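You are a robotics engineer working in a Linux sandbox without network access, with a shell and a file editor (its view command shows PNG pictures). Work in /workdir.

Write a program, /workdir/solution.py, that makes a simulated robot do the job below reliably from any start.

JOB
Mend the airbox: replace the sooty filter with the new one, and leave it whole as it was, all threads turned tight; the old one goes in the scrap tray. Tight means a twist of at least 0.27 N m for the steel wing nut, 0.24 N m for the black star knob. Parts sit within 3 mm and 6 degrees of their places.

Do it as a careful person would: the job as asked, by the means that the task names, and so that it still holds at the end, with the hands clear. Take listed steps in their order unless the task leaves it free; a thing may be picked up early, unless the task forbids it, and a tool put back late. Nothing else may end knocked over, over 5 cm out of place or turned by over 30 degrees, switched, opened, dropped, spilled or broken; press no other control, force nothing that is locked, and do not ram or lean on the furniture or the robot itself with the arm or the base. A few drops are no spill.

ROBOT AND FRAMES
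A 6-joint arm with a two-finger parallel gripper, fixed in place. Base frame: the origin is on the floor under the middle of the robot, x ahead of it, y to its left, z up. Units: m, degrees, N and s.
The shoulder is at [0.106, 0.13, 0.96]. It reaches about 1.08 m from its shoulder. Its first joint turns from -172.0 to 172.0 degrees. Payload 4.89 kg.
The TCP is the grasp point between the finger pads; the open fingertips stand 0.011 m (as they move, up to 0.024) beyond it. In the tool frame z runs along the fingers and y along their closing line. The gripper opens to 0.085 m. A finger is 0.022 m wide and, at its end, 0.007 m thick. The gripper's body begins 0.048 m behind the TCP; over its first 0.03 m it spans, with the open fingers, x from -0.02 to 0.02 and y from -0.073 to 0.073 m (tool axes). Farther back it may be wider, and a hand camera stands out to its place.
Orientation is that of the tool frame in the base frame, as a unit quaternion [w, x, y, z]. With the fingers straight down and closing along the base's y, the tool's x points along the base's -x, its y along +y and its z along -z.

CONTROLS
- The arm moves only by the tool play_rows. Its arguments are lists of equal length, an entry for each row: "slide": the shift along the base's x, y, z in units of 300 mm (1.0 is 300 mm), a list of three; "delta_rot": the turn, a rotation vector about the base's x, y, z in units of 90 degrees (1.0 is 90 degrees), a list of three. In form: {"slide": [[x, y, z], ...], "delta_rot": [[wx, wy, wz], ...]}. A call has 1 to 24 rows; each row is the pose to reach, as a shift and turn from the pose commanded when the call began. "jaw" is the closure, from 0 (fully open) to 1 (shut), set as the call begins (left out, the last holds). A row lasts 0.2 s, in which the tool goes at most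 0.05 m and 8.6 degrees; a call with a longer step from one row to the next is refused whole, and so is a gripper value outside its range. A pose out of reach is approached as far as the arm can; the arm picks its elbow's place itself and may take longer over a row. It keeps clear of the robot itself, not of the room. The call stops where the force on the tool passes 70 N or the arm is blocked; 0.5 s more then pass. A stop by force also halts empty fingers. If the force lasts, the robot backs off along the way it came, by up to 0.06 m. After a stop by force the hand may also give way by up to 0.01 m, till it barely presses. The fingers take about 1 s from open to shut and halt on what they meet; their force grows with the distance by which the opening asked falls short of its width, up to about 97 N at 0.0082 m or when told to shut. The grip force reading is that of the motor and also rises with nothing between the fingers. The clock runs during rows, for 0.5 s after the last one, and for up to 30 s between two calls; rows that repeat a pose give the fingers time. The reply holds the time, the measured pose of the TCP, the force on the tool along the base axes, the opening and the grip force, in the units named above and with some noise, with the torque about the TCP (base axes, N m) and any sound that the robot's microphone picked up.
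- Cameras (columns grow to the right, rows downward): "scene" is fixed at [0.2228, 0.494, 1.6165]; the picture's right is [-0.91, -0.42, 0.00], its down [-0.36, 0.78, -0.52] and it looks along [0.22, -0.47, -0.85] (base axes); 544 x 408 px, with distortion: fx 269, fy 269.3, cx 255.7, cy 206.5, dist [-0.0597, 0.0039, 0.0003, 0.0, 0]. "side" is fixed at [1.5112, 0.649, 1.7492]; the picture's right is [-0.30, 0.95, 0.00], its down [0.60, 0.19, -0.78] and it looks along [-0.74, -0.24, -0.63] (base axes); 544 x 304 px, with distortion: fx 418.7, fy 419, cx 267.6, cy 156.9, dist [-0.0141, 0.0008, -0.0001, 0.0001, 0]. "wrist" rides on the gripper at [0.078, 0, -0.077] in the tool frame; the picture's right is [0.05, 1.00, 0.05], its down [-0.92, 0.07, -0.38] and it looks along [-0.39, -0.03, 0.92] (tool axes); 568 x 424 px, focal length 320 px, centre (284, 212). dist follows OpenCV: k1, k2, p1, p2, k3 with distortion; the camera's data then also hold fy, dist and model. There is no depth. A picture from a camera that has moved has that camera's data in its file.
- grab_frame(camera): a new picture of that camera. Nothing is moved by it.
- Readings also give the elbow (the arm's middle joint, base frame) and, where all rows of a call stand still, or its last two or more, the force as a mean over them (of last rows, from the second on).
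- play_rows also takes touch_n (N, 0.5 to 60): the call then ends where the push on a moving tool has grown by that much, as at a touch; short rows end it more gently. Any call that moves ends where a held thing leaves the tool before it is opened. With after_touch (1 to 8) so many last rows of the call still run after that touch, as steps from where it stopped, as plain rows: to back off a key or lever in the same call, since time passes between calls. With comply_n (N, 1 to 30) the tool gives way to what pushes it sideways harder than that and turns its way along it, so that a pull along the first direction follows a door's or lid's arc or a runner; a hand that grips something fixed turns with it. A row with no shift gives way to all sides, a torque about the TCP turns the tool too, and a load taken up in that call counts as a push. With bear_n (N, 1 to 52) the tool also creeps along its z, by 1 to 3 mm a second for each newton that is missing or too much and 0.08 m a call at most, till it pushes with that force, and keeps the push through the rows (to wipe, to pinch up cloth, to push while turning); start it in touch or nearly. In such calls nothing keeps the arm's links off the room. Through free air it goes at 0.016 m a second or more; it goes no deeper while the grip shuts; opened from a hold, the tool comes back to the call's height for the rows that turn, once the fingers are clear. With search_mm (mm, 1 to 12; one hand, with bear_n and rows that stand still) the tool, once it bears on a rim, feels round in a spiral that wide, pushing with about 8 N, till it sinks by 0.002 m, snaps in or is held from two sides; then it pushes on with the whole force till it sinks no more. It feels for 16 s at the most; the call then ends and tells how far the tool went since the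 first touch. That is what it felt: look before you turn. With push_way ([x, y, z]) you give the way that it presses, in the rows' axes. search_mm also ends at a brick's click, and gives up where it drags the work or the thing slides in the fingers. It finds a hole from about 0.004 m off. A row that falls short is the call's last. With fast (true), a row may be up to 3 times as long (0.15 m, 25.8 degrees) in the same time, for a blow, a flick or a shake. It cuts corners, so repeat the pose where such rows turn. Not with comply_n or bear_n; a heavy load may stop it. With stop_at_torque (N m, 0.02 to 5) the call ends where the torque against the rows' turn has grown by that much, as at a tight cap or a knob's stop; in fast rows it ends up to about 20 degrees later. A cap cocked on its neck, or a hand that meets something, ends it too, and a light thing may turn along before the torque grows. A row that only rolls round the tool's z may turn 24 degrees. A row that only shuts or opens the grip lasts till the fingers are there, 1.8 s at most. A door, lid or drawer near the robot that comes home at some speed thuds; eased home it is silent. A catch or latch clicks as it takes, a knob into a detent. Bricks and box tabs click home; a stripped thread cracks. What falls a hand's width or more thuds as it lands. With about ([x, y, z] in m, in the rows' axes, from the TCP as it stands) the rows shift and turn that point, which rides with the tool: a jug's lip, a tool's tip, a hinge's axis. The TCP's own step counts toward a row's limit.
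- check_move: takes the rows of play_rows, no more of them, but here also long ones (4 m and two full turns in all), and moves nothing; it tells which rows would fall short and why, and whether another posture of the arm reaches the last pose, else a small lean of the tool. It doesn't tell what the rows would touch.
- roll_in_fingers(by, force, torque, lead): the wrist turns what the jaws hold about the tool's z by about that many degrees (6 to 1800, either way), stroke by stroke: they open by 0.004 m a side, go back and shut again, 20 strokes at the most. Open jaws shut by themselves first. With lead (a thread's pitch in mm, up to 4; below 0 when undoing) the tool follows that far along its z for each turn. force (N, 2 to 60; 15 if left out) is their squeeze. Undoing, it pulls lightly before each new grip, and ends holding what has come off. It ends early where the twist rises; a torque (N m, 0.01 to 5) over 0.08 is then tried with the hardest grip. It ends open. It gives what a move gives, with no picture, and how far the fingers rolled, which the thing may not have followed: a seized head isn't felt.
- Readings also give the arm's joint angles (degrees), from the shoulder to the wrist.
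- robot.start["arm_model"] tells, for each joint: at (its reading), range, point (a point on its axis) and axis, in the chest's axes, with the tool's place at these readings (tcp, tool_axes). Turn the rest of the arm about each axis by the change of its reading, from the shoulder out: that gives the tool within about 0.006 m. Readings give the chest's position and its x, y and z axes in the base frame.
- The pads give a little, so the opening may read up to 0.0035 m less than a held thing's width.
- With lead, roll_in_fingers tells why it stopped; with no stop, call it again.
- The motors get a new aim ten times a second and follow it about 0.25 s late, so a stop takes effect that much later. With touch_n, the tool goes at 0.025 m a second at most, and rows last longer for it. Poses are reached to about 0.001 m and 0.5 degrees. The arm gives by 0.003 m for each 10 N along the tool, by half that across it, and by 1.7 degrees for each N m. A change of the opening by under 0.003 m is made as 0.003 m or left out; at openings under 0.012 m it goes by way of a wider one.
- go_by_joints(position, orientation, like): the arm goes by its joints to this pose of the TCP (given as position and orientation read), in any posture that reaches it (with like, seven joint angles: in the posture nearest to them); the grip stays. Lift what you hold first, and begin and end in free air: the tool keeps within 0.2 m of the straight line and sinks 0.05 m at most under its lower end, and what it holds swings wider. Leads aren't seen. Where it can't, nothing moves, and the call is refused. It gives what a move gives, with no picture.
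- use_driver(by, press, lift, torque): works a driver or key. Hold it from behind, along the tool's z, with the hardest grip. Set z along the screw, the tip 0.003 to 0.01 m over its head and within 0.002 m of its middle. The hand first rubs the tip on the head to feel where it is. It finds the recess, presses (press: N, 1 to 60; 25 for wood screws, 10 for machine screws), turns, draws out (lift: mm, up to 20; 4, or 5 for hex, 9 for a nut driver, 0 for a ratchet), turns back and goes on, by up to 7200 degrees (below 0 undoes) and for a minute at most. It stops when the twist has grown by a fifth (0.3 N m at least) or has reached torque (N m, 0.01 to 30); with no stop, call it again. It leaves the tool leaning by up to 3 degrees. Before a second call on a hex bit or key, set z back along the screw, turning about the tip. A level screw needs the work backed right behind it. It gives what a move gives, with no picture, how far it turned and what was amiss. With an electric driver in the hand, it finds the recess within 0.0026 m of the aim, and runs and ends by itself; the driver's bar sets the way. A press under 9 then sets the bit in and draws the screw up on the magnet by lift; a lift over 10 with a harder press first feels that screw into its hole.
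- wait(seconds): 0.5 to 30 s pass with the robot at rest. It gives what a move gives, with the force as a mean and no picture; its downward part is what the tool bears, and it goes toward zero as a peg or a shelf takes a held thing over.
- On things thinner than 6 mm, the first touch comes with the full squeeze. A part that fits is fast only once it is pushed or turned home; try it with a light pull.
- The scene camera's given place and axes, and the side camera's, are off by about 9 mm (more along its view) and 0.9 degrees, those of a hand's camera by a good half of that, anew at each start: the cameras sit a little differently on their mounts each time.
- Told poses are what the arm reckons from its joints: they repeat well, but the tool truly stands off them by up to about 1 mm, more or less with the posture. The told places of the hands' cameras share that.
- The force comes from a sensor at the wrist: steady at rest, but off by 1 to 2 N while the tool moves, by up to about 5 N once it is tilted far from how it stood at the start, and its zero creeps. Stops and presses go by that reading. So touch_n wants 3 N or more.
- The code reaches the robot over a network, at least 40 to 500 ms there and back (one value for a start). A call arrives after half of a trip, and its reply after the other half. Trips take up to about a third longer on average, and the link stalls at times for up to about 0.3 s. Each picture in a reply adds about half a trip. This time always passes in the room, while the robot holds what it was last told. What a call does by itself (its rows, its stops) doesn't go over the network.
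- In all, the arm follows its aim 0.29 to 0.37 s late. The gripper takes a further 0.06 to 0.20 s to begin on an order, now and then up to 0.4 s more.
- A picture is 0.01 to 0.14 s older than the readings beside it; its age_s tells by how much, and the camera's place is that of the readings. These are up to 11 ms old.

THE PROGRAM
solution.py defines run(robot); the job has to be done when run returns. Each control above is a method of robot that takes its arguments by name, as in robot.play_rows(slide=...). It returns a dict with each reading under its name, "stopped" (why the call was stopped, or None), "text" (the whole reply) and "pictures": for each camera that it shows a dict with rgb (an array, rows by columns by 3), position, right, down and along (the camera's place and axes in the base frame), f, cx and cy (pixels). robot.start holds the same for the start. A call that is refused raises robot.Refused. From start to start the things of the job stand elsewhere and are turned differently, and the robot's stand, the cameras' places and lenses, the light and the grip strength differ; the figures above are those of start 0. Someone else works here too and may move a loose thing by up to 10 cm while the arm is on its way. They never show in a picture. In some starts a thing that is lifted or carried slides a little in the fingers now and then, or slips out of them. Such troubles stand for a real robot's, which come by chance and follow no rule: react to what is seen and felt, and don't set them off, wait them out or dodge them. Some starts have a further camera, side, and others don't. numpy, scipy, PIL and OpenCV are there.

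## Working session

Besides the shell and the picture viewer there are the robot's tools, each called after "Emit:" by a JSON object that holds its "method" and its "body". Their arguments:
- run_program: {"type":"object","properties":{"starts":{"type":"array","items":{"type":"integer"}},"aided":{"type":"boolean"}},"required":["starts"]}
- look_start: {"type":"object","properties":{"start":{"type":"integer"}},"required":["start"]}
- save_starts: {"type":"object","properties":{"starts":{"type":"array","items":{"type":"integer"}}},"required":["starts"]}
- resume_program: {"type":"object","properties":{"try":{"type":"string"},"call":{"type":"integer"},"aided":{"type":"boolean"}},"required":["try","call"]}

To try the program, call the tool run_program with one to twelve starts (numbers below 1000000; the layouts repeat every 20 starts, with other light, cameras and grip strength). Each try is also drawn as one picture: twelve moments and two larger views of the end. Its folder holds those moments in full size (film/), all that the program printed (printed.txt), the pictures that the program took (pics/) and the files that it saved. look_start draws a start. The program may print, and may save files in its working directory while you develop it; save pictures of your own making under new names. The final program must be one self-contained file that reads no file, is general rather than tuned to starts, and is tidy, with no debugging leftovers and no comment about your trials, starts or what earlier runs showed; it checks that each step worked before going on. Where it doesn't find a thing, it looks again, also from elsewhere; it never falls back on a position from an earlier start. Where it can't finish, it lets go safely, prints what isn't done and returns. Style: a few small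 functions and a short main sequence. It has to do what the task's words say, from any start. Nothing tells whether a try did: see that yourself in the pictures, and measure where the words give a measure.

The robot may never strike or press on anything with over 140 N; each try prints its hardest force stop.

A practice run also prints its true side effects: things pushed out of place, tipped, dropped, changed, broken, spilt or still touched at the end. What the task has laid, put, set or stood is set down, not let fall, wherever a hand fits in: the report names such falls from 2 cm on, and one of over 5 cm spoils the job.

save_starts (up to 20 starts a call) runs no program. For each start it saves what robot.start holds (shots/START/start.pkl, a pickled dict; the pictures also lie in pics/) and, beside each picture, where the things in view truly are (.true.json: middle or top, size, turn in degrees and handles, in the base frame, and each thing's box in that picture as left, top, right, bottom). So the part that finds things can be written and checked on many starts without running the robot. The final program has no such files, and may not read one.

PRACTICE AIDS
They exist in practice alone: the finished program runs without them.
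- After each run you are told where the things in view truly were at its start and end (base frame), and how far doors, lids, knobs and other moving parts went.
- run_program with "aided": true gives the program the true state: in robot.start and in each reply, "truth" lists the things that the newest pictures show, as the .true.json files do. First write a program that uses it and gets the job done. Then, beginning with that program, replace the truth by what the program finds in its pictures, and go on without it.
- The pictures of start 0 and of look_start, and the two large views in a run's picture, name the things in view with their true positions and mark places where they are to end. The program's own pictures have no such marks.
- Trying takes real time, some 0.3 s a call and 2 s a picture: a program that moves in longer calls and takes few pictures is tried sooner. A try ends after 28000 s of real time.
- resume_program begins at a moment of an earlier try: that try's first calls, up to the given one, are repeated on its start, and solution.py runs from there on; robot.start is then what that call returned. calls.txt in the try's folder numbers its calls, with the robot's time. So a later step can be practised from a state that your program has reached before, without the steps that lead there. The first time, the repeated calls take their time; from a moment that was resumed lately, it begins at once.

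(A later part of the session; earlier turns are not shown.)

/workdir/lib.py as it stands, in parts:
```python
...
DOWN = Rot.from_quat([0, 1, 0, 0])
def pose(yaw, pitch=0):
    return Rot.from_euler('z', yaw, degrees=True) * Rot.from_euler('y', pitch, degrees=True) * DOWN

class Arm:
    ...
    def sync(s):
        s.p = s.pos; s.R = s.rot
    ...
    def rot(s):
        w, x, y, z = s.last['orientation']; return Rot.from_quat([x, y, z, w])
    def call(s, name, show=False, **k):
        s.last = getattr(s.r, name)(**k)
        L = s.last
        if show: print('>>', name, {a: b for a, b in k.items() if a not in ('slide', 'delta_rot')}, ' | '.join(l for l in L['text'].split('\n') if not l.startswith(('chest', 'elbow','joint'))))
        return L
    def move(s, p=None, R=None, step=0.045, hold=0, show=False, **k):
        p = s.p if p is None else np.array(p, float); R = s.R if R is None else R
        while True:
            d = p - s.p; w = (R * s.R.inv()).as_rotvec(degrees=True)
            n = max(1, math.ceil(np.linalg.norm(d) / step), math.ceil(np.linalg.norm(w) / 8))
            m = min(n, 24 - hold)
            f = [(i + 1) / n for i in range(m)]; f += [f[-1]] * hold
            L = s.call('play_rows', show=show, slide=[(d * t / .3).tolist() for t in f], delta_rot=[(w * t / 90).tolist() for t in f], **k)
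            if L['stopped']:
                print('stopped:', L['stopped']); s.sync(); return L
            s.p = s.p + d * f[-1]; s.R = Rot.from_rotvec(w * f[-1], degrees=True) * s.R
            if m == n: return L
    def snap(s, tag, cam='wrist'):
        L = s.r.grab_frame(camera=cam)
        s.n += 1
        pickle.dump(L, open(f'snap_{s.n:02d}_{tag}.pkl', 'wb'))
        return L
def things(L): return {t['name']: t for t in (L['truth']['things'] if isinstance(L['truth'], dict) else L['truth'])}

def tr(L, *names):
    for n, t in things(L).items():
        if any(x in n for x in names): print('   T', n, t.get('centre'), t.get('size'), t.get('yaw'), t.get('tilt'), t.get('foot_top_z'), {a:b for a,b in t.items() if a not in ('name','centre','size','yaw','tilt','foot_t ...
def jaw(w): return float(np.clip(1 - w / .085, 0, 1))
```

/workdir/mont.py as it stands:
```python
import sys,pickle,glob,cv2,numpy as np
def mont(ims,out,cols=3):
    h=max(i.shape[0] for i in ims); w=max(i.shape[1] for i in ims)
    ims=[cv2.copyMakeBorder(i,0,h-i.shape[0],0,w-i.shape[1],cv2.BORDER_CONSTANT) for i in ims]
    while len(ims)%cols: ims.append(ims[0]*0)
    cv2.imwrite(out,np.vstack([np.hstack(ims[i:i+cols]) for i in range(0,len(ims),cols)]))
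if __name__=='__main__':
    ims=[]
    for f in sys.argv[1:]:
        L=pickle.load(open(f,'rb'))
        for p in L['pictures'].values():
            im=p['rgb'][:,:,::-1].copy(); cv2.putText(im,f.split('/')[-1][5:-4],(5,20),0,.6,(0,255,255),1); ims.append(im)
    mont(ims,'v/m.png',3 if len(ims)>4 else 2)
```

View /workdir/v/m.png

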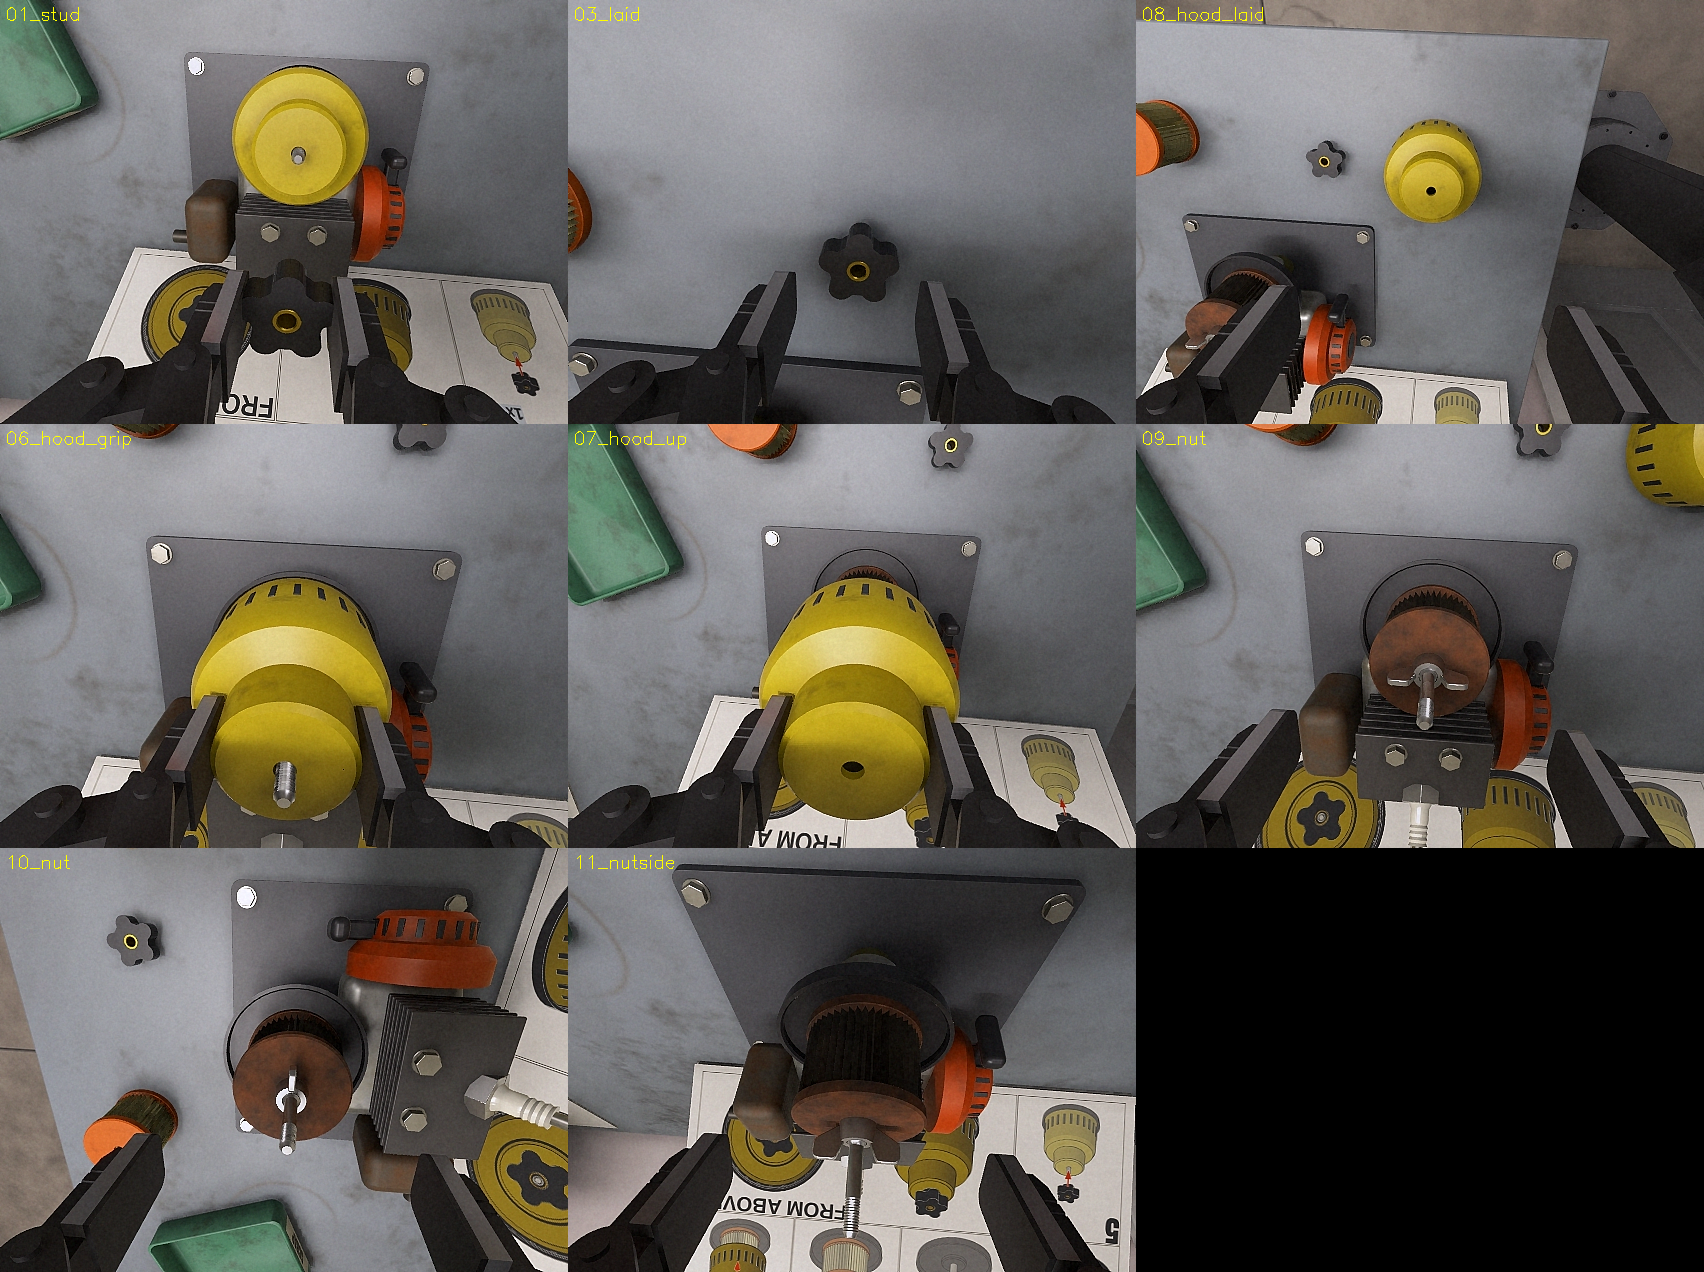

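```bash
cd /workdir; python3 - <<'E'
import pickle,cv2
from mont import mont
ims=[]
for f,(x,y) in [('09_nut',(290,260)),('10_nut',(290,260)),('11_nutside',(285,320)),('06_hood_grip',(285,340))]:
    im=pickle.load(open(f'runs/005_start0/snap_{f}.pkl','rb'))['pictures']['wrist']['rgb'][:,:,::-1]
    ims.append(cv2.resize(im[y-80:y+80,x-80:x+80],None,fx=3.5,fy=3.5,interpolation=cv2.INTER_CUBIC))
mont(ims,'v/m.png',2)
E
cat > e4.py <<'E'
def run(robot):
    a = Arm(robot)
    k = np.array([.478, .456, .934]); yaw = 47; table = .782
    a.move([.478, .456, .95], pose(yaw + 90), jaw=jaw(.045))
    a.move([.478, .456, .925])
    a.move([.478, .456, .905], touch_n=4, step=.002, show=True)
    a.move(a.p + [0, 0, .004]); a.snap('at')
    a.move(jaw=jaw(.03), hold=3, show=True)
    tr(a.snap('grip'), 'nut')
    for i in range(4):
        L = a.call('roll_in_fingers', by=-1080, force=30, lead=-1.0, show=True)
        tr(a.snap('rolled'), 'nut', 'sooty')
        if L['finger_force'] > 5: break
    a.sync()
    a.move(a.p + [0, 0, .06], show=True, step=.005, touch_n=10)
    tr(a.snap('up'), 'nut')
E
cat lib.py e4.py > solution.py
```

```text
(no output)
```

View /workdir/v/m.png

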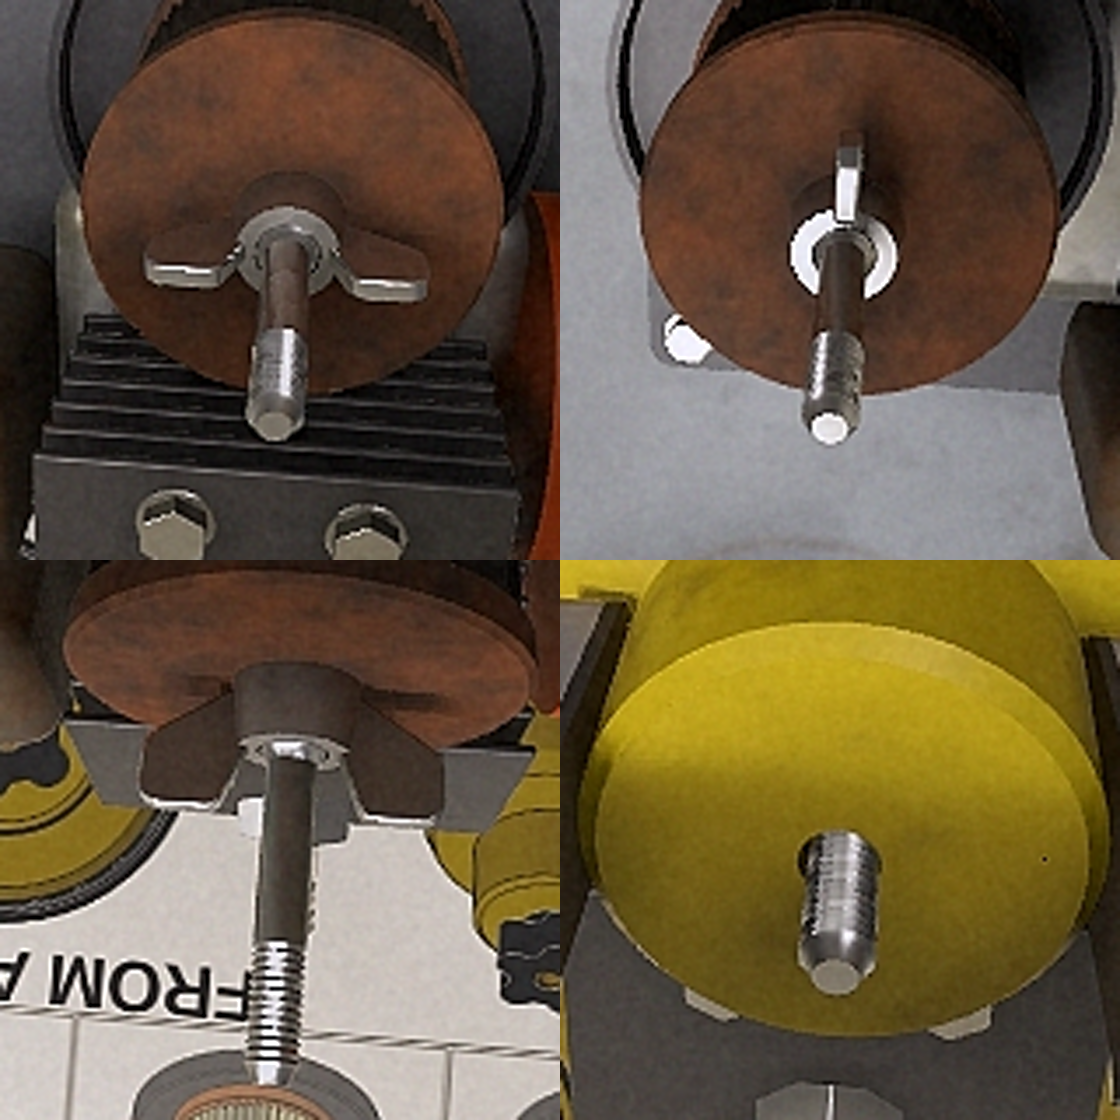

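Emit:
{"method": "resume_program", "body": {"try": "005_start0", "call": 48, "aided": true}}

```text
start 0: the program ran to its end; ended at 489 s after 17 calls; force stops 0; side effects: af wing is still touched; picture: runs/006_start0/film.png
truly, at the start (base frame, m): new filter middle [0.642, 0.434, 0.806], turned -89.0 degrees; yellow airbox hood middle [0.478, 0.456, 0.884], turned 47.0 degrees; black star knob middle [0.478, 0.456, 0.934], turned 96.0 degrees; scrap top [0.693, 0.608, 0.786], turned -112.0 degrees
truly, at the end (base frame, m): new filter middle [0.642, 0.434, 0.806], turned -89.0 degrees; yellow airbox hood middle [0.457, 0.258, 0.822], turned 47.0 degrees; steel wing nut middle [0.477, 0.456, 0.974], turned 100.0 degrees; black star knob middle [0.525, 0.331, 0.79], turned -43.0 degrees; sooty filter middle [0.478, 0.456, 0.868], turned 47.0 degrees; scrap top [0.693, 0.608, 0.786], turned -112.0 degrees; airbox leaflet middle [0.267, 0.589, 0.919], turned 46.0 degrees; scrap tray middle [0.693, 0.608, 0.797], turned -112.0 degrees
] | mean force: [-0.34, -0.2, 0.43] | moment: [0.04, -0.07, -0.01] | opening: 0.0363 | finger_force: 55.2
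   T steel wing nut [0.478, 0.456, 0.9] [0.036, 0.016, 0.016] 47.0 0 [0.892, 0.909] {}
>> roll_in_fingers {'by': -1080, 'force': 30, 'lead': -1.0} time_s: 319.1 | position: [0.4785, 0.456, 0.9224] | orientation: [0.003, 0.998, 0.07, -0.006] | force: [-0.7, -0.8, 0.3] | mean force: [-0.7, -0.73, 0.27] | moment: [0.1, -0.08, 0.0] | opening: 0.0537 | finger_force: 0.1 | fingers rolled: -771.0 | strokes: 6
   T steel wing nut [0.478, 0.456, 0.903] [0.036, 0.016, 0.016] 99.0 0 [0.895, 0.911] {}
   T sooty filter [0.478, 0.456, 0.868] [0.059, 0.059, 0.05] 47.0 0 [0.843, 0.892] {}
>> roll_in_fingers {'by': -1080, 'force': 30, 'lead': -1.0} time_s: 386.2 | position: [0.478, 0.4559, 0.9265] | orientation: [0.002, 0.997, 0.072, -0.003] | force: [0.1, -0.4, 0.1] | mean force: [0.19, -0.33, 0.05] | moment: [0.05, 0.02, 0.03] | opening: 0.0528 | finger_force: 0.0 | fingers rolled: -720.0 | strokes: 5
   T steel wing nut [0.478, 0.456, 0.905] [0.036, 0.016, 0.016] 100.0 0 [0.897, 0.913] {}
   T sooty filter [0.478, 0.456, 0.868] [0.059, 0.059, 0.05] 47.0 0 [0.843, 0.892] {}
>> roll_in_fingers {'by': -1080, 'force': 30, 'lead': -1.0} time_s: 452.0 | position: [0.4777, 0.4554, 0.9298] | orientation: [-0.005, 0.998, 0.07, 0.002] | force: [-0.1, -0.5, 0.4] | mean force: [0.09, -0.61, 0.45] | moment: [0.08, -0.03, 0.01] | opening: 0.0537 | finger_force: 0.0 | fingers rolled: -720.0 | strokes: 5
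   T steel wing nut [0.478, 0.456, 0.908] [0.036, 0.016, 0.016] 100.0 0 [0.9, 0.916] {}
   T sooty filter [0.478, 0.456, 0.868] [0.059, 0.059, 0.05] 47.0 0 [0.843, 0.892] {}
>> roll_in_fingers {'by': -1080, 'force': 30, 'lead': -1.0} time_s: 486.2 | position: [0.4778, 0.4559, 0.9364] | orientation: [0.002, 0.998, 0.069, 0.0] | force: [0.5, -0.7, 0.1] | moment: [0.1, 0.07, 0.01] | opening: 0.0363 | finger_force: 89.8 | fingers rolled: -360.0 | strokes: 3 | stopped: it has come off its thread and is still held
   T steel wing nut [0.478, 0.456, 0.914] [0.036, 0.016, 0.016] 100.0 1 [0.905, 0.922] {}
   T sooty filter [0.478, 0.456, 0.868] [0.059, 0.059, 0.05] 47.0 0 [0.843, 0.892] {}
>> play_rows {'touch_n': 10} time_s: 489.3 | position: [0.4776, 0.4557, 0.9962] | orientation: [0.002, 0.998, 0.069, 0.0] | force: [0.0, -0.7, 0.5] | moment: [0.1, 0.01, 0.01] | opening: 0.0363 | finger_force: 89.0
   T steel wing nut [0.477, 0.456, 0.974] [0.036, 0.016, 0.016] 100.0 1 [0.965, 0.982] {}
```

```bash
cd /workdir; head -4 runs/006_start0/printed.txt; tail -3 runs/006_start0/calls.txt
cat > e5.py <<'E'
def run(robot):
    a = Arm(robot)
    k = np.array([.478, .456, .934]); yaw = 47; table = .782
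    u = np.array([math.cos(math.radians(yaw)), math.sin(math.radians(yaw)), 0]); v = np.array([-u[1], u[0], 0])
    spot = k - .17 * v - .0 * u
    a.move(k + [0, 0, .07], pose(yaw + 90), jaw=jaw(.031)); a.snap('nut_held')
    a.move([*spot[:2], k[2] + .07], pose(yaw + 90))
    a.move([*spot[:2], table + .04])
    a.move([*spot[:2], table + .01], touch_n=4, step=.002, show=True)
    tr(a.snap('down'), 'nut'); nutp = a.p.copy()
    a.move(jaw=jaw(.05), show=True)
    a.move(a.p + [0, 0, .03]); tr(a.snap('laid'), 'nut')
    a.move([*spot[:2], k[2] + .07], jaw=0)
    a.move(k + [0, 0, .03]); a.snap('old')
    a.move([*k[:2], .892 + .002], touch_n=8, show=True)
    a.move(jaw=jaw(.054), show=True); tr(a.snap('old_grip'), 'sooty')
    a.move(a.p + [0, 0, .11], step=.01, show=True); tr(a.snap('old_up'), 'sooty')
    a.move([.693, .608, a.p[2]], pose(-112 + 180))
    a.move([.693, .608, table + .075])
    a.move([.693, .608, table + .04], touch_n=4, step=.002, show=True)
    a.move(jaw=0, show=True)
    a.move([.693, .608, 1.0]); tr(a.snap('old_laid'), 'sooty')
    a.move(k + [0, 0, .06], pose(yaw + 90))
    a.move(k + [0, 0, .02]); a.snap('bare')
    a.move([.642, .434, .96])
    a.move([.642, .434, .831 + .002])
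    a.move(jaw=jaw(.054), show=True); tr(a.snap('new_grip'), 'new')
    a.move([.642, .434, 1.0])
    a.move([*k[:2], 1.0]); tr(a.snap('new_over'), 'new')
    a.move([*k[:2], .885], touch_n=6, step=.005, show=True); tr(a.snap('new_on'), 'new')
    a.move(jaw=0)
    a.move([*k[:2], 1.0]); tr(a.snap('new_laid'), 'new')
    a.move([*spot[:2], 1.0], jaw=jaw(.05))
    a.move(nutp + [0, 0, .0005]); a.move(jaw=jaw(.031), show=True)
    a.move([*spot[:2], 1.0]); a.move([*k[:2], .98]); tr(a.snap('nut_over'), 'nut')
    a.move([*k[:2], .915], touch_n=5, step=.003, show=True); tr(a.snap('nut_on'), 'nut')
    for i in range(5):
        L = a.call('roll_in_fingers', by=720, force=30, lead=1.25, torque=.35, show=True)
        tr(a.snap('rolled'), 'nut', 'new')
        if L['stopped']: break
E
cat lib.py e5.py > solution.py
```

```text
>> play_rows {'touch_n': 4} time_s: 240.7 | position: [0.4784, 0.4553, 0.9137] | orientation: [0.0, 0.932, -0.363, -0.001] | force: [-0.5, -0.7, 0.9] | moment: [0.08, -0.09, 0.03] | opening: 0.0453 | finger_force: 0.1 | stopped in row 9: the force on the tool changed by as much as was asked; the commanded pose now lies on the row's line, as far along as the tool got
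stopped: stopped in row 9: the force on the tool changed by as much as was asked; the commanded pose now lies on the row's line, as far along as the tool got
>> play_rows {'jaw': 0.6470588235294118} time_s: 243.7 | position: [0.4783, 0.4553, 0.9177] | orientation: [0.0, 0.932, -0.363, -0.001] | force: [-0.5, -0.9, 0.4] | mean force: [-0.34, -0.2, 0.43] | moment: [0.04, -0.07, -0.01] | opening: 0.0363 | finger_force: 55.2
   T steel wing nut [0.478, 0.456, 0.9] [0.036, 0.016, 0.016] 47.0 0 [0.892, 0.909] {}
63 486.2 s grab_frame
64 489.3 s play_rows
65 489.4 s grab_frame
```

Emit:
{"method": "resume_program", "body": {"try": "006_start0", "call": 64, "aided": true}}

```text
start 0: the program ran to its end; ended at 618 s after 50 calls; force stops 1, the hardest at 88 N; side effects: af pan is still touched; picture: runs/007_start0/film.png
truly, at the start (base frame, m): new filter middle [0.642, 0.434, 0.806], turned -89.0 degrees; yellow airbox hood middle [0.478, 0.456, 0.884], turned 47.0 degrees; black star knob middle [0.478, 0.456, 0.934], turned 96.0 degrees; scrap top [0.693, 0.608, 0.786], turned -112.0 degrees
truly, at the end (base frame, m): new filter middle [0.669, 0.446, 0.806], turned -88.0 degrees; yellow airbox hood middle [0.457, 0.258, 0.822], turned 47.0 degrees; steel wing nut middle [0.478, 0.456, 0.905], turned -145.0 degrees; black star knob middle [0.525, 0.331, 0.79], turned -43.0 degrees; sooty filter middle [0.694, 0.608, 0.81], turned -22.0 degrees; scrap top [0.693, 0.608, 0.786], turned -112.0 degrees; airbox leaflet middle [0.267, 0.589, 0.919], turned 46.0 degrees; scrap tray middle [0.693, 0.608, 0.797], turned -112.0 degrees; gold friction plate middle [0.83, 0.657, 0.786], turned 15.0 degrees; white rope pulley middle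 [0.748, 0.782, 0.795], turned 51.0 degrees
ine, as far along as the tool got
stopped: stopped in row 23: the force on the tool changed by as much as was asked; the commanded pose now lies on the row's line, as far along as the tool got
   T new filter [0.669, 0.446, 0.806] [0.059, 0.059, 0.05] -88.0 0 [0.782, 0.831] {}
   T new filter [0.669, 0.446, 0.806] [0.059, 0.059, 0.05] -88.0 0 [0.782, 0.831] {}
>> play_rows {'jaw': 0.6352941176470588} time_s: 547.6 | position: [0.6007, 0.3399, 0.812] | orientation: [-0.001, 0.93, -0.367, -0.002] | force: [-0.2, -0.8, 0.2] | mean force: [-0.42, -0.79, 0.43] | moment: [0.11, -0.02, 0.01] | opening: 0.0363 | finger_force: 45.5
   T steel wing nut [0.477, 0.456, 0.955] [0.036, 0.016, 0.016] 48.0 0 [0.947, 0.963] {}
>> play_rows {'touch_n': 5} time_s: 555.0 | position: [0.477, 0.4566, 0.9337] | orientation: [0.0, 0.93, -0.366, -0.001] | force: [0.1, -0.7, 1.3] | moment: [0.13, -0.04, 0.02] | opening: 0.0363 | finger_force: 45.4 | stopped in row 18: the force on the tool changed by as much as was asked; the commanded pose now lies on the row's line, as far along as the tool got
stopped: stopped in row 18: the force on the tool changed by as much as was asked; the commanded pose now lies on the row's line, as far along as the tool got
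   T steel wing nut [0.478, 0.456, 0.908] [0.036, 0.016, 0.016] 48.0 0 [0.9, 0.917] {}
>> roll_in_fingers {'by': 720, 'force': 30, 'lead': 1.25, 'torque': 0.35} time_s: 600.9 | position: [0.4774, 0.4556, 0.9317] | orientation: [0.003, 0.367, 0.93, 0.004] | force: [0.0, -0.2, -0.2] | mean force: [-0.28, -0.27, -0.15] | moment: [0.02, 0.0, 0.03] | opening: 0.0537 | finger_force: 0.1 | fingers rolled: 720.0 | strokes: 5
   T new filter [0.669, 0.446, 0.806] [0.059, 0.059, 0.05] -88.0 0 [0.782, 0.831] {}
   T steel wing nut [0.478, 0.456, 0.906] [0.036, 0.016, 0.016] 48.0 0 [0.898, 0.914] {}
>> roll_in_fingers {'by': 720, 'force': 30, 'lead': 1.25, 'torque': 0.35} time_s: 618.3 | position: [0.4777, 0.4552, 0.9394] | orientation: [0.002, 0.479, 0.878, 0.007] | force: [-3.1, -3.2, 3.4] | moment: [-0.11, 0.29, 0.15] | opening: 0.0057 | finger_force: 96.7 | stops so far: 1, the hardest at 88 N | stopped: the force on the tool passed its limit at 88 N (the readings are from after the stop); the commanded pose is now the measured one | fingers rolled: 178.0 | strokes: 2
   T new filter [0.669, 0.446, 0.806] [0.059, 0.059, 0.05] -88.0 0 [0.782, 0.831] {}
   T steel wing nut [0.478, 0.456, 0.905] [0.036, 0.016, 0.016] -145.0 0 [0.897, 0.914] {}
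```

```bash
cd /workdir; cut -c1-260 runs/007_start0/printed.txt | grep -v '^stopped' | head -22; python3 mont.py runs/007_start0/snap*{nut_held,03_laid,_old,old_grip,old_laid,bare,new_grip,nut_on}.pkl runs/007_start0/snap_16*
```

```text
>> play_rows {'touch_n': 4} time_s: 496.8 | position: [0.6021, 0.3402, 0.8122] | orientation: [0.001, 0.931, -0.365, -0.001] | force: [0.3, -0.1, 1.2] | moment: [0.01, 0.04, 0.01] | opening: 0.0363 | finger_force: 50.4 | stopped in row 8: the force on the tool
   T steel wing nut [0.602, 0.341, 0.79] [0.036, 0.016, 0.016] 49.0 1 [0.781, 0.798] {}
>> play_rows {'jaw': 0.4117647058823529} time_s: 498.5 | position: [0.602, 0.3402, 0.8122] | orientation: [0.001, 0.931, -0.365, -0.001] | force: [0.5, 0.1, 0.8] | mean force: [0.41, -0.1, 0.85] | moment: [-0.02, 0.06, 0.01] | opening: 0.0501 | finger_force: 0
   T steel wing nut [0.602, 0.34, 0.79] [0.036, 0.016, 0.016] 49.0 0 [0.782, 0.798] {}
>> play_rows {'touch_n': 8} time_s: 506.1 | position: [0.4785, 0.4563, 0.8942] | orientation: [0.002, 0.931, -0.365, -0.001] | force: [-0.3, -0.8, 0.3] | moment: [0.11, -0.07, 0.02] | opening: 0.0852 | finger_force: 0.0
>> play_rows {'jaw': 0.3647058823529412} time_s: 508.1 | position: [0.4784, 0.4562, 0.8943] | orientation: [0.002, 0.931, -0.365, -0.001] | force: [-0.2, -0.6, 0.5] | mean force: [-0.12, -0.83, 0.53] | moment: [0.08, -0.05, 0.01] | opening: 0.0585 | finger_for
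   T sooty filter [0.478, 0.457, 0.868] [0.059, 0.059, 0.05] 47.0 0 [0.843, 0.892] {}
>> play_rows {} time_s: 511.1 | position: [0.4781, 0.456, 1.0042] | orientation: [0.002, 0.931, -0.365, -0.001] | force: [-0.8, -0.6, -0.4] | moment: [0.07, -0.11, 0.01] | opening: 0.0585 | finger_force: 37.8
   T sooty filter [0.478, 0.456, 0.975] [0.059, 0.059, 0.05] 47.0 0 [0.951, 1.0] {}
>> play_rows {'touch_n': 4} time_s: 518.3 | position: [0.6936, 0.608, 0.839] | orientation: [-0.001, -0.559, 0.83, -0.002] | force: [0.1, 0.2, 1.6] | moment: [0.01, 0.0, 0.01] | opening: 0.0585 | finger_force: 37.7 | stopped in row 12: the force on the tool ch
>> play_rows {'jaw': 0} time_s: 519.6 | position: [0.6936, 0.6079, 0.8391] | orientation: [-0.001, -0.559, 0.83, -0.002] | force: [0.3, -0.2, 1.3] | mean force: [0.25, -0.2, 0.93] | moment: [0.01, 0.03, 0.02] | opening: 0.0852 | finger_force: 0.1
   T sooty filter [0.694, 0.608, 0.81] [0.059, 0.059, 0.05] -22.0 0 [0.786, 0.835] {}
>> play_rows {'jaw': 0.3647058823529412} time_s: 529.1 | position: [0.647, 0.4384, 0.8483] | orientation: [-0.025, 0.93, -0.366, 0.012] | force: [7.6, 9.4, 27.3] | mean force: [5.99, 7.37, 23.11] | moment: [0.93, -0.83, 0.01] | opening: 0.0555 | finger_force: 
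   T new filter [0.669, 0.446, 0.806] [0.059, 0.059, 0.05] -89.0 0 [0.781, 0.831] {}
   T new filter [0.669, 0.446, 0.806] [0.059, 0.059, 0.05] -88.0 0 [0.782, 0.831] {}
>> play_rows {'touch_n': 6} time_s: 538.6 | position: [0.4793, 0.4561, 0.8876] | orientation: [0.0, 0.93, -0.366, -0.002] | force: [-0.4, -0.8, 1.1] | moment: [0.1, -0.05, 0.02] | opening: 0.0543 | finger_force: 0.1 | stopped in row 23: the force on the tool c
   T new filter [0.669, 0.446, 0.806] [0.059, 0.059, 0.05] -88.0 0 [0.782, 0.831] {}
   T new filter [0.669, 0.446, 0.806] [0.059, 0.059, 0.05] -88.0 0 [0.782, 0.831] {}
>> play_rows {'jaw': 0.6352941176470588} time_s: 547.6 | position: [0.6007, 0.3399, 0.812] | orientation: [-0.001, 0.93, -0.367, -0.002] | force: [-0.2, -0.8, 0.2] | mean force: [-0.42, -0.79, 0.43] | moment: [0.11, -0.02, 0.01] | opening: 0.0363 | finger_forc
   T steel wing nut [0.477, 0.456, 0.955] [0.036, 0.016, 0.016] 48.0 0 [0.947, 0.963] {}
>> play_rows {'touch_n': 5} time_s: 555.0 | position: [0.477, 0.4566, 0.9337] | orientation: [0.0, 0.93, -0.366, -0.001] | force: [0.1, -0.7, 1.3] | moment: [0.13, -0.04, 0.02] | opening: 0.0363 | finger_force: 45.4 | stopped in row 18: the force on the tool c
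   T steel wing nut [0.478, 0.456, 0.908] [0.036, 0.016, 0.016] 48.0 0 [0.9, 0.917] {}
```

View /workdir/v/m.png

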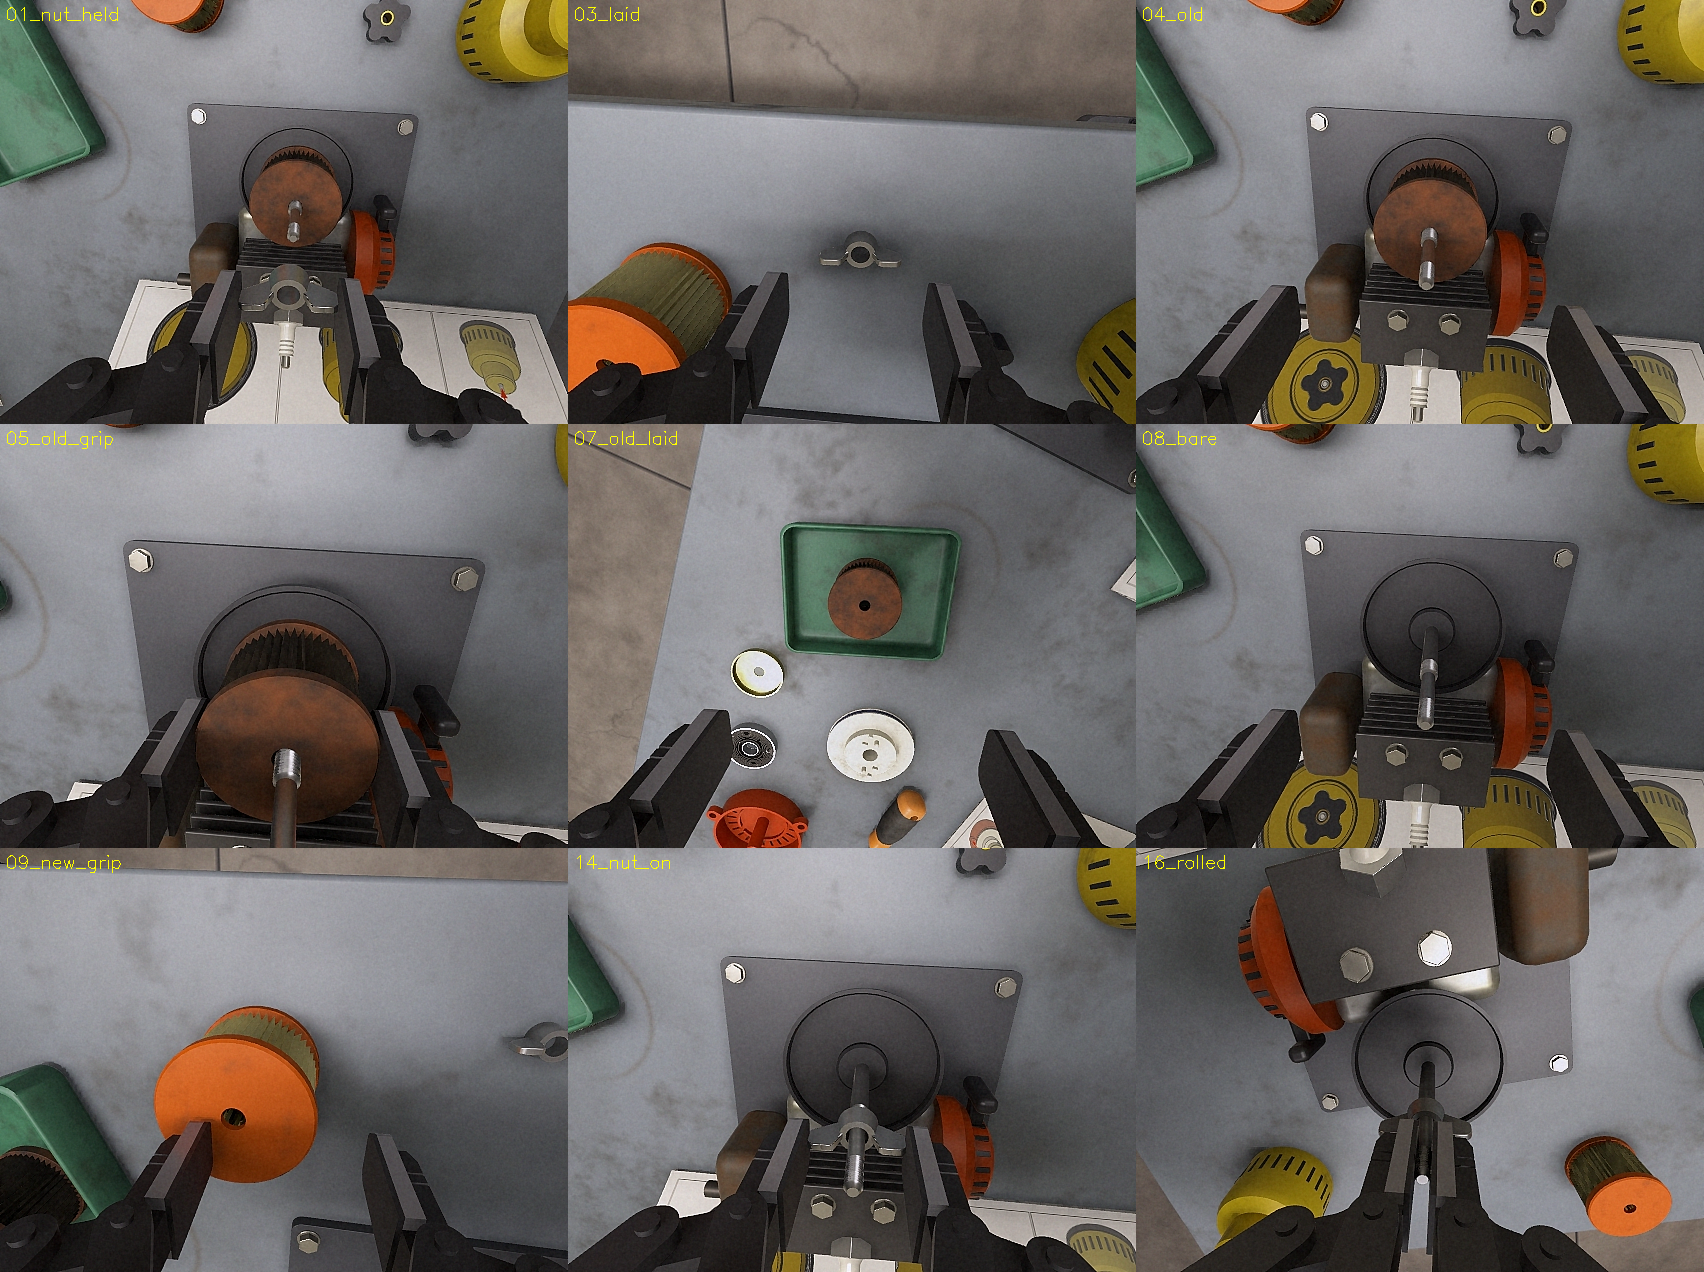

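```bash
cd /workdir
cat > e6.py <<'E'
LOG = []
def tip(w): return .024 - .013 * ((w - .012) / .073) ** 2
class A2(Arm):
    def call(s, name, show=False, **k):
        L = Arm.call(s, name, show=False, **k)
        LOG.append((s.tag, {a: b for a, b in k.items() if a not in ('slide', 'delta_rot')}, {a: b for a, b in L.items() if a != 'pictures'}))
        if show: print(s.tag, L['time_s'], L['position'], 'F', L.get('mean force', L['force']), 'M', L['moment'], L['opening'], L['finger_force'], (L['stopped'] or '')[:60], L.get('sound', ''))
        for key in L:
            if key not in ('stopped', 'text', 'time_s', 'position', 'orientation', 'force', 'moment', 'opening', 'finger_force', 'joint angles', 'elbow', 'chest position', 'chest axes', 'truth', 'pictures', 'mean force') and not key.startswith('joints allow'): print('  !!', s.tag, key, L[key])
        s.T.update(things(L))
        return L
    def snap(s, tag, cam='wrist'):
        L = s.r.grab_frame(camera=cam); s.n += 1
        L['state'] = {a: b for a, b in s.last.items() if a != 'pictures'}
        pickle.dump(L, open(f'snap_{s.n:02d}_{tag}.pkl', 'wb')); s.T.update(things(L))
        return L
    @property
    def yaw(s):
        x = s.R.apply([-1, 0, 0]); j1 = s.last['joint angles'][0]
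        return (math.degrees(math.atan2(x[1], x[0])) - j1 + 180) % 360 - 180 + j1
    def roll(s, to, dz=0, step=22.5, hold=0, show=False, **k):
        d = to - s.yaw; n = max(1, math.ceil(abs(d) / step))
        L = s.call('play_rows', show=show, slide=[[0, 0, 0]] * n + [[0, 0, dz / .3]] * hold, delta_rot=[[0, 0, d * (i + 1) / n / 90] for i in range(n)] + [[0, 0, d / 90]] * hold, **k)
        if L['stopped']: s.R = s.rot; s.R = pose(s.yaw)
        else: s.R = pose(to); s.p = s.p + [0, 0, dz * (hold > 0)]
        return L
    def go(s, xy, z, yaw=None, **k):
        if yaw is not None and abs(yaw - s.yaw) > 20: s.roll(yaw)
        return s.move([xy[0], xy[1], z], None if yaw is None else pose(yaw), **k)
    def F(s): return np.array(s.last.get('mean force', s.last['force']))
    def inhand(s, name):
        t = s.T[name]; print('   inhand', s.tag, name, (s.rot.inv().apply(np.array(t['centre']) - s.pos) * 1000).round(1), 'tilt', t['tilt'], 'dyaw', round(t['yaw'] - s.yaw), s.last['opening'])

def unscrew(a, name, axis, w, period, stroke, pitch):
    t = a.T[name]; a.tag = 'undo ' + name
    j1 = a.last['joint angles'][0]; hi = j1 + 155
    z = t['foot_top_z'][0] + .002 + tip(w); ang = t['yaw'] + (90 if period == 180 else 0)
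    for i in range(24):
        lo = hi - stroke - 1 + (ang - (hi - stroke - 1)) % period
        if i == 0:
            a.go(axis, z + .04, lo, jaw=jaw(w + .014))
        else: a.roll(lo)
        a.go(axis, z, hold=3); f0 = a.F()
        a.move(jaw=jaw(w - .005), hold=2); f1 = a.F()
        y = a.R.apply([0, 1, 0]); axis[:2] += (y * np.dot(f1 - f0, y) * .00012)[:2]
        a.roll(hi, dz=.003 + pitch * (hi - lo) / 360, hold=5); f2 = a.F()
        print(a.tag, i, a.last['time_s'], round(lo), 'grip', (f1 - f0).round(1), 'pull', (f2 - f0).round(1), a.last['opening'], a.last['finger_force'], a.T[name]['foot_top_z'], a.T[name]['yaw'], (axis[:2] * 1000).round(1))
        z += pitch * (hi - lo) / 360; ang = hi
        if (f2 - f0)[2] > -2.5: return
        a.move(a.p - [0, 0, .003]); a.move(jaw=jaw(w + .014))

def screw(a, name, axis, w, stroke, pitch, seat):
    a.tag = 'screw ' + name
    hi = a.yaw; lo = hi - stroke
    z = a.p[2]
    for i in range(24):
        a.move(jaw=jaw(w - .005), hold=2); m0 = a.last['moment'][2]
        if i < 2: a.move(a.p - [0, 0, .001])
        L = a.roll(lo, step=15, stop_at_torque=.15)
        print(a.tag, i, a.last['time_s'], round(a.yaw), a.F(), L['moment'], a.last['opening'], a.T[name]['foot_top_z'], a.T[name]['yaw'], a.T[name]['tilt'], L['stopped'])
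        if L['stopped']:
            for j in range(30):
                a.roll(a.yaw - 2, hold=2, jaw=jaw(w - .008))
                print('    ', round(a.yaw, 1), round(a.last['moment'][2] - m0, 2), a.T[name]['yaw'], end=';')
                if a.last['moment'][2] - m0 > .42:
                    a.move(hold=5); print('held', a.last['moment'][2] - m0)
                    a.move(jaw=jaw(w + .014)); print(a.T[name]); return
                if a.last['joint angles'][6] > 170: break
            hi = a.yaw + stroke
        z = max(seat, a.T[name]['foot_top_z'][0]) + .0025 + tip(w)
        a.move(jaw=jaw(w + .014)); a.roll(hi); a.go(axis, z)

def lay(a, name, spot, table, hang, w, yaw, high):
    a.tag = 'lay ' + name; n = name.split()[-1]
    a.go(a.p, high, step=.02); a.snap(n + '_held'); a.inhand(name)
    a.go(spot, high, yaw); a.go(spot, table + hang + .015); a.snap(n + '_held2'); a.inhand(name)
    a.go(spot, table + hang - .01, touch_n=4, step=.002, show=True)
    a.move(jaw=jaw(min(.085, w + .02)))
    a.go(spot, a.p[2] + .045); a.move(jaw=0); a.snap(n + '_laid')
    a.go(spot, high)

def pick(a, name, w, depth, yaw, high):
    a.tag = 'pick ' + name; n = name.split()[-1]
    c = a.T[name]['centre']; a.go(c, high, yaw, jaw=0); a.snap(n + '_far')
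    for i in range(3):
        c = a.T[name]['centre']; top = a.T[name]['foot_top_z'][1]
        a.go(c, top + .04); a.snap(n + '_near')
        if np.linalg.norm(np.array(c) - a.T[name]['centre']) < .002: break
        print('  MOVED', name, c, a.T[name])
    a.go(c, top - depth + tip(w), jaw=jaw(min(.085, w + .02)), touch_n=6, step=.005)
    a.move(jaw=jaw(w - .005), show=True); a.snap(n + '_grip'); a.inhand(name)
    a.go(c, high); a.snap(n + '_up'); a.inhand(name)

def main(a):
    T = a.T; a.tag = 'survey'
    K, H = T['black star knob'], T['yellow airbox hood']
    axis = np.array(K['centre']); yaw = H['yaw'] + 90; top = K['foot_top_z'][1]; table = T['new filter']['foot_top_z'][0]
    D, h = H['size'][1:]; base, htop = H['foot_top_z']
    v = np.array([math.cos(math.radians(yaw)), math.sin(math.radians(yaw)), 0]); u = np.array([v[1], -v[0], 0])
    az = math.degrees(math.atan2(axis[1], axis[0])); out = np.array([math.cos(math.radians(az)), math.sin(math.radians(az)), 0])
    zs = a.p[2] + .08
    a.go(a.p, zs)
    a.move([*(axis + .06 * v)[:2], zs], pose(az, 15)); a.snap('survey')
    a.move([*(axis - .08 * v)[:2], zs], pose(az, 15)); a.snap('survey')
    a.move([*(axis - .08 * v + .1 * u)[:2], zs - .05], pose(az, 15)); a.snap('survey')
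    a.move([*axis[:2], top + .14], pose(az)); a.snap('cal')
    a.go(axis, top + .04, az - 110); a.snap('cal')
    a.go(axis, top + .04, az + 110); a.snap('cal')
    a.go(axis, top + .04, az); a.snap('cal')
    a.move([*axis[:2], top + .04], pose(az, 25)); a.snap('cal')
    a.move([*(axis + .07 * out)[:2], top + .04], pose(az)); a.snap('cal')
    obst = [(np.array(T['new filter']['centre']), .035), (np.array(T['scrap']['top']), .09), (axis + .03 * v, .11)]
    spots = []
    for r in (.04, .02, .02):
        c = [axis + x * u + y * v for x in np.arange(-.2, .15, .01) for y in np.arange(-.17, .05, .01)]
        s = max(c, key=lambda p: min(.085, min(np.linalg.norm((p - o)[:2]) - q for o, q in obst)) - .05 * np.linalg.norm(p - axis))
        spots.append(s); obst.append((s, r))
    sh, sk, sn = spots
    wk, wn, wh, wf = .377 * D, .442 * D, .588 * D, .715 * D
    high = top + .06; vhigh = top + h + .02
    unscrew(a, 'black star knob', axis, wk, 36, 288, .001)
    lay(a, 'black star knob', sk, table, tip(wk) + .002, wk, yaw, high)
    a.tag = 'hood off'; a.go(axis, high, yaw); a.go(axis, htop + .04); a.snap('hood_on')
    a.go(axis, htop - .23 * h + tip(wh), jaw=jaw(wh + .02)); a.move(jaw=jaw(wh - .005), show=True); a.snap('hood_grip0')
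    lay(a, 'yellow airbox hood', sh, table, tip(wh) + .77 * h, wh, yaw, vhigh)
    a.go(axis, vhigh); a.go(axis, top + .02); a.snap('nut_on'); a.roll(yaw - 90); a.snap('nut_on')
    ftop = T['sooty filter']['foot_top_z'][1]; print(T['steel wing nut'], D, h)
    unscrew(a, 'steel wing nut', axis, wn, 180, 180, .00125)
    lay(a, 'steel wing nut', sn, table, tip(wn) + .002, wn, yaw, high)
    a.tag = 'old off'; a.go(axis, high, yaw); a.go(axis, top + .02); a.snap('old_on')
    a.go(axis, ftop - .022 + tip(wf), touch_n=8, step=.005); a.move(jaw=jaw(wf - .005), show=True); a.snap('old_grip')
    ty = T['scrap']['yaw']; ty = (ty - az + 90) % 180 - 90 + az
    lay(a, 'sooty filter', T['scrap']['top'], table + .004, tip(wf) + .605 * h - .022, wf, ty, vhigh - .03)
    a.go(axis, high, yaw); a.go(axis, top + .02); a.snap('bare'); a.go(axis, high)
    pick(a, 'new filter', wf, .022, yaw, vhigh - .03)
    a.tag = 'new on'; a.go(axis, a.p[2]); a.snap('filter_over'); a.inhand('new filter')
    a.go(axis, ftop - .03 + tip(wf), touch_n=8, step=.005, show=True); a.snap('filter_seated'); a.move(jaw=0); a.go(axis, top + .02); a.snap('new_on'); print(T['new filter']); a.go(axis, high)
    pick(a, 'steel wing nut', wn, .2 * h - .0015, yaw, high)
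    a.tag = 'nut on'; a.go(axis, high); hi = a.last['joint angles'][0] + 155; a.roll(hi); a.snap('nut_over'); a.inhand('steel wing nut')
    a.go(axis, ftop + tip(wn), touch_n=5, step=.004, show=True); a.snap('nut_seated')
    screw(a, 'steel wing nut', axis, wn, 180, .00125, ftop)
    a.go(axis, top + .02); a.roll(yaw); a.snap('nut_done'); a.go(axis, high)
    pick(a, 'yellow airbox hood', wh, .23 * h, yaw, vhigh)
    a.tag = 'hood on'; a.go(axis, vhigh); a.snap('hood_over'); a.inhand('yellow airbox hood')
    a.go(axis, htop - .23 * h + tip(wh) - .006, touch_n=8, step=.005, show=True); a.snap('hood_seated'); a.move(jaw=0); a.go(axis, htop + .04); a.snap('hood_done'); print(T['yellow airbox hood']); a.go(axis, high)
    pick(a, 'black star knob', wk, .21 * h - .0015, yaw, high)
    a.tag = 'knob on'; a.go(axis, high); a.roll(hi); a.snap('knob_over'); a.inhand('black star knob')
    a.go(axis, htop + tip(wk), touch_n=5, step=.004, show=True); a.snap('knob_seated')
    screw(a, 'black star knob', axis, wk, 288, .001, htop)
    a.go(axis, top + .04); a.snap('done')

def run(robot):
    a = A2(robot); a.T = things(robot.start)
    try: main(a)
    finally: pickle.dump(LOG, open('log.pkl', 'wb'))
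E
sed -i "s/print('stopped:', L\['stopped'\]); s.sync()/print('stopped:', L['stopped'][:150]) if 'as much as was asked' not in L['stopped'] else 0; s.sync()/" lib.py
cat lib.py e6.py > solution.py
```

```text
(no output)
```

Emit:
{"method": "run_program", "body": {"starts": [0], "aided": true}}

```text
start 0: the program crashed; ended at 72 s after 61 calls; force stops 0; side effects: none; picture: runs/008_start0/film.png
truly, at the start (base frame, m): new filter middle [0.642, 0.434, 0.806], turned -89.0 degrees; yellow airbox hood middle [0.478, 0.456, 0.884], turned 47.0 degrees; black star knob middle [0.478, 0.456, 0.934], turned 96.0 degrees; scrap top [0.693, 0.608, 0.786], turned -112.0 degrees
truly, at the end (base frame, m): new filter middle [0.642, 0.434, 0.806], turned -89.0 degrees; yellow airbox hood middle [0.478, 0.456, 0.884], turned 47.0 degrees; black star knob middle [0.478, 0.456, 0.934], turned 96.0 degrees; scrap top [0.693, 0.608, 0.786], turned -112.0 degrees; airbox leaflet middle [0.267, 0.589, 0.919], turned 46.0 degrees; scrap tray middle [0.693, 0.608, 0.797], turned -112.0 degrees
  !! survey out of reach, approached as far as the arm can row 1 (row 1: joint 3 at its end (1 is at the shoulder); short by 0.035 m and 0.0 degrees)
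undo black star knob 0 32.5 -84 grip [-0.3 -0.2  0.3] pull [-0.2  0.   0. ] 0.0264 0.1 [0.926, 0.943] 96.0 [478. 456.]
   inhand lay black star knob black star knob [ 77.9 -61.8 116.5] tilt 0 dyaw -93 0.0264
   inhand lay black star knob black star knob [ -90.7 -258.4  -64.6] tilt 0 dyaw -41 0.0264
lay black star knob 41.8 [0.3677, 0.2053, 0.8454] F [-0.6, -0.6, 0.2] M [0.07, -0.09, 0.03] 0.0264 0.0  
hood off 52.9 [0.4109, 0.384, 0.9749] F [-0.57, -0.24, 0.2] M [0.01, -0.06, 0.02] 0.0432 0.1  
   inhand lay yellow airbox hood yellow airbox hood [  0.6 -98.7 208.7] tilt 0 dyaw -90 0.0432
   inhand lay yellow airbox hood yellow airbox hood [-160.2 -149.1   44. ] tilt 0 dyaw -90 0.0432
lay yellow airbox hood 61.3 [0.4944, 0.2382, 0.9038] F [0.1, -0.1, 0.5] M [0.01, 0.01, 0.01] 0.0435 0.4  
Traceback (most recent call last):
  File "solution.py", line 203, in run
    try: main(a)
         ~~~~^^^
  File "solution.py", line 176, in main
    ftop = T['sooty filter']['foot_top_z'][1]; print(T['steel wing nut'], D, h)
           ~^^^^^^^^^^^^^^^^
KeyError: 'sooty filter'
```

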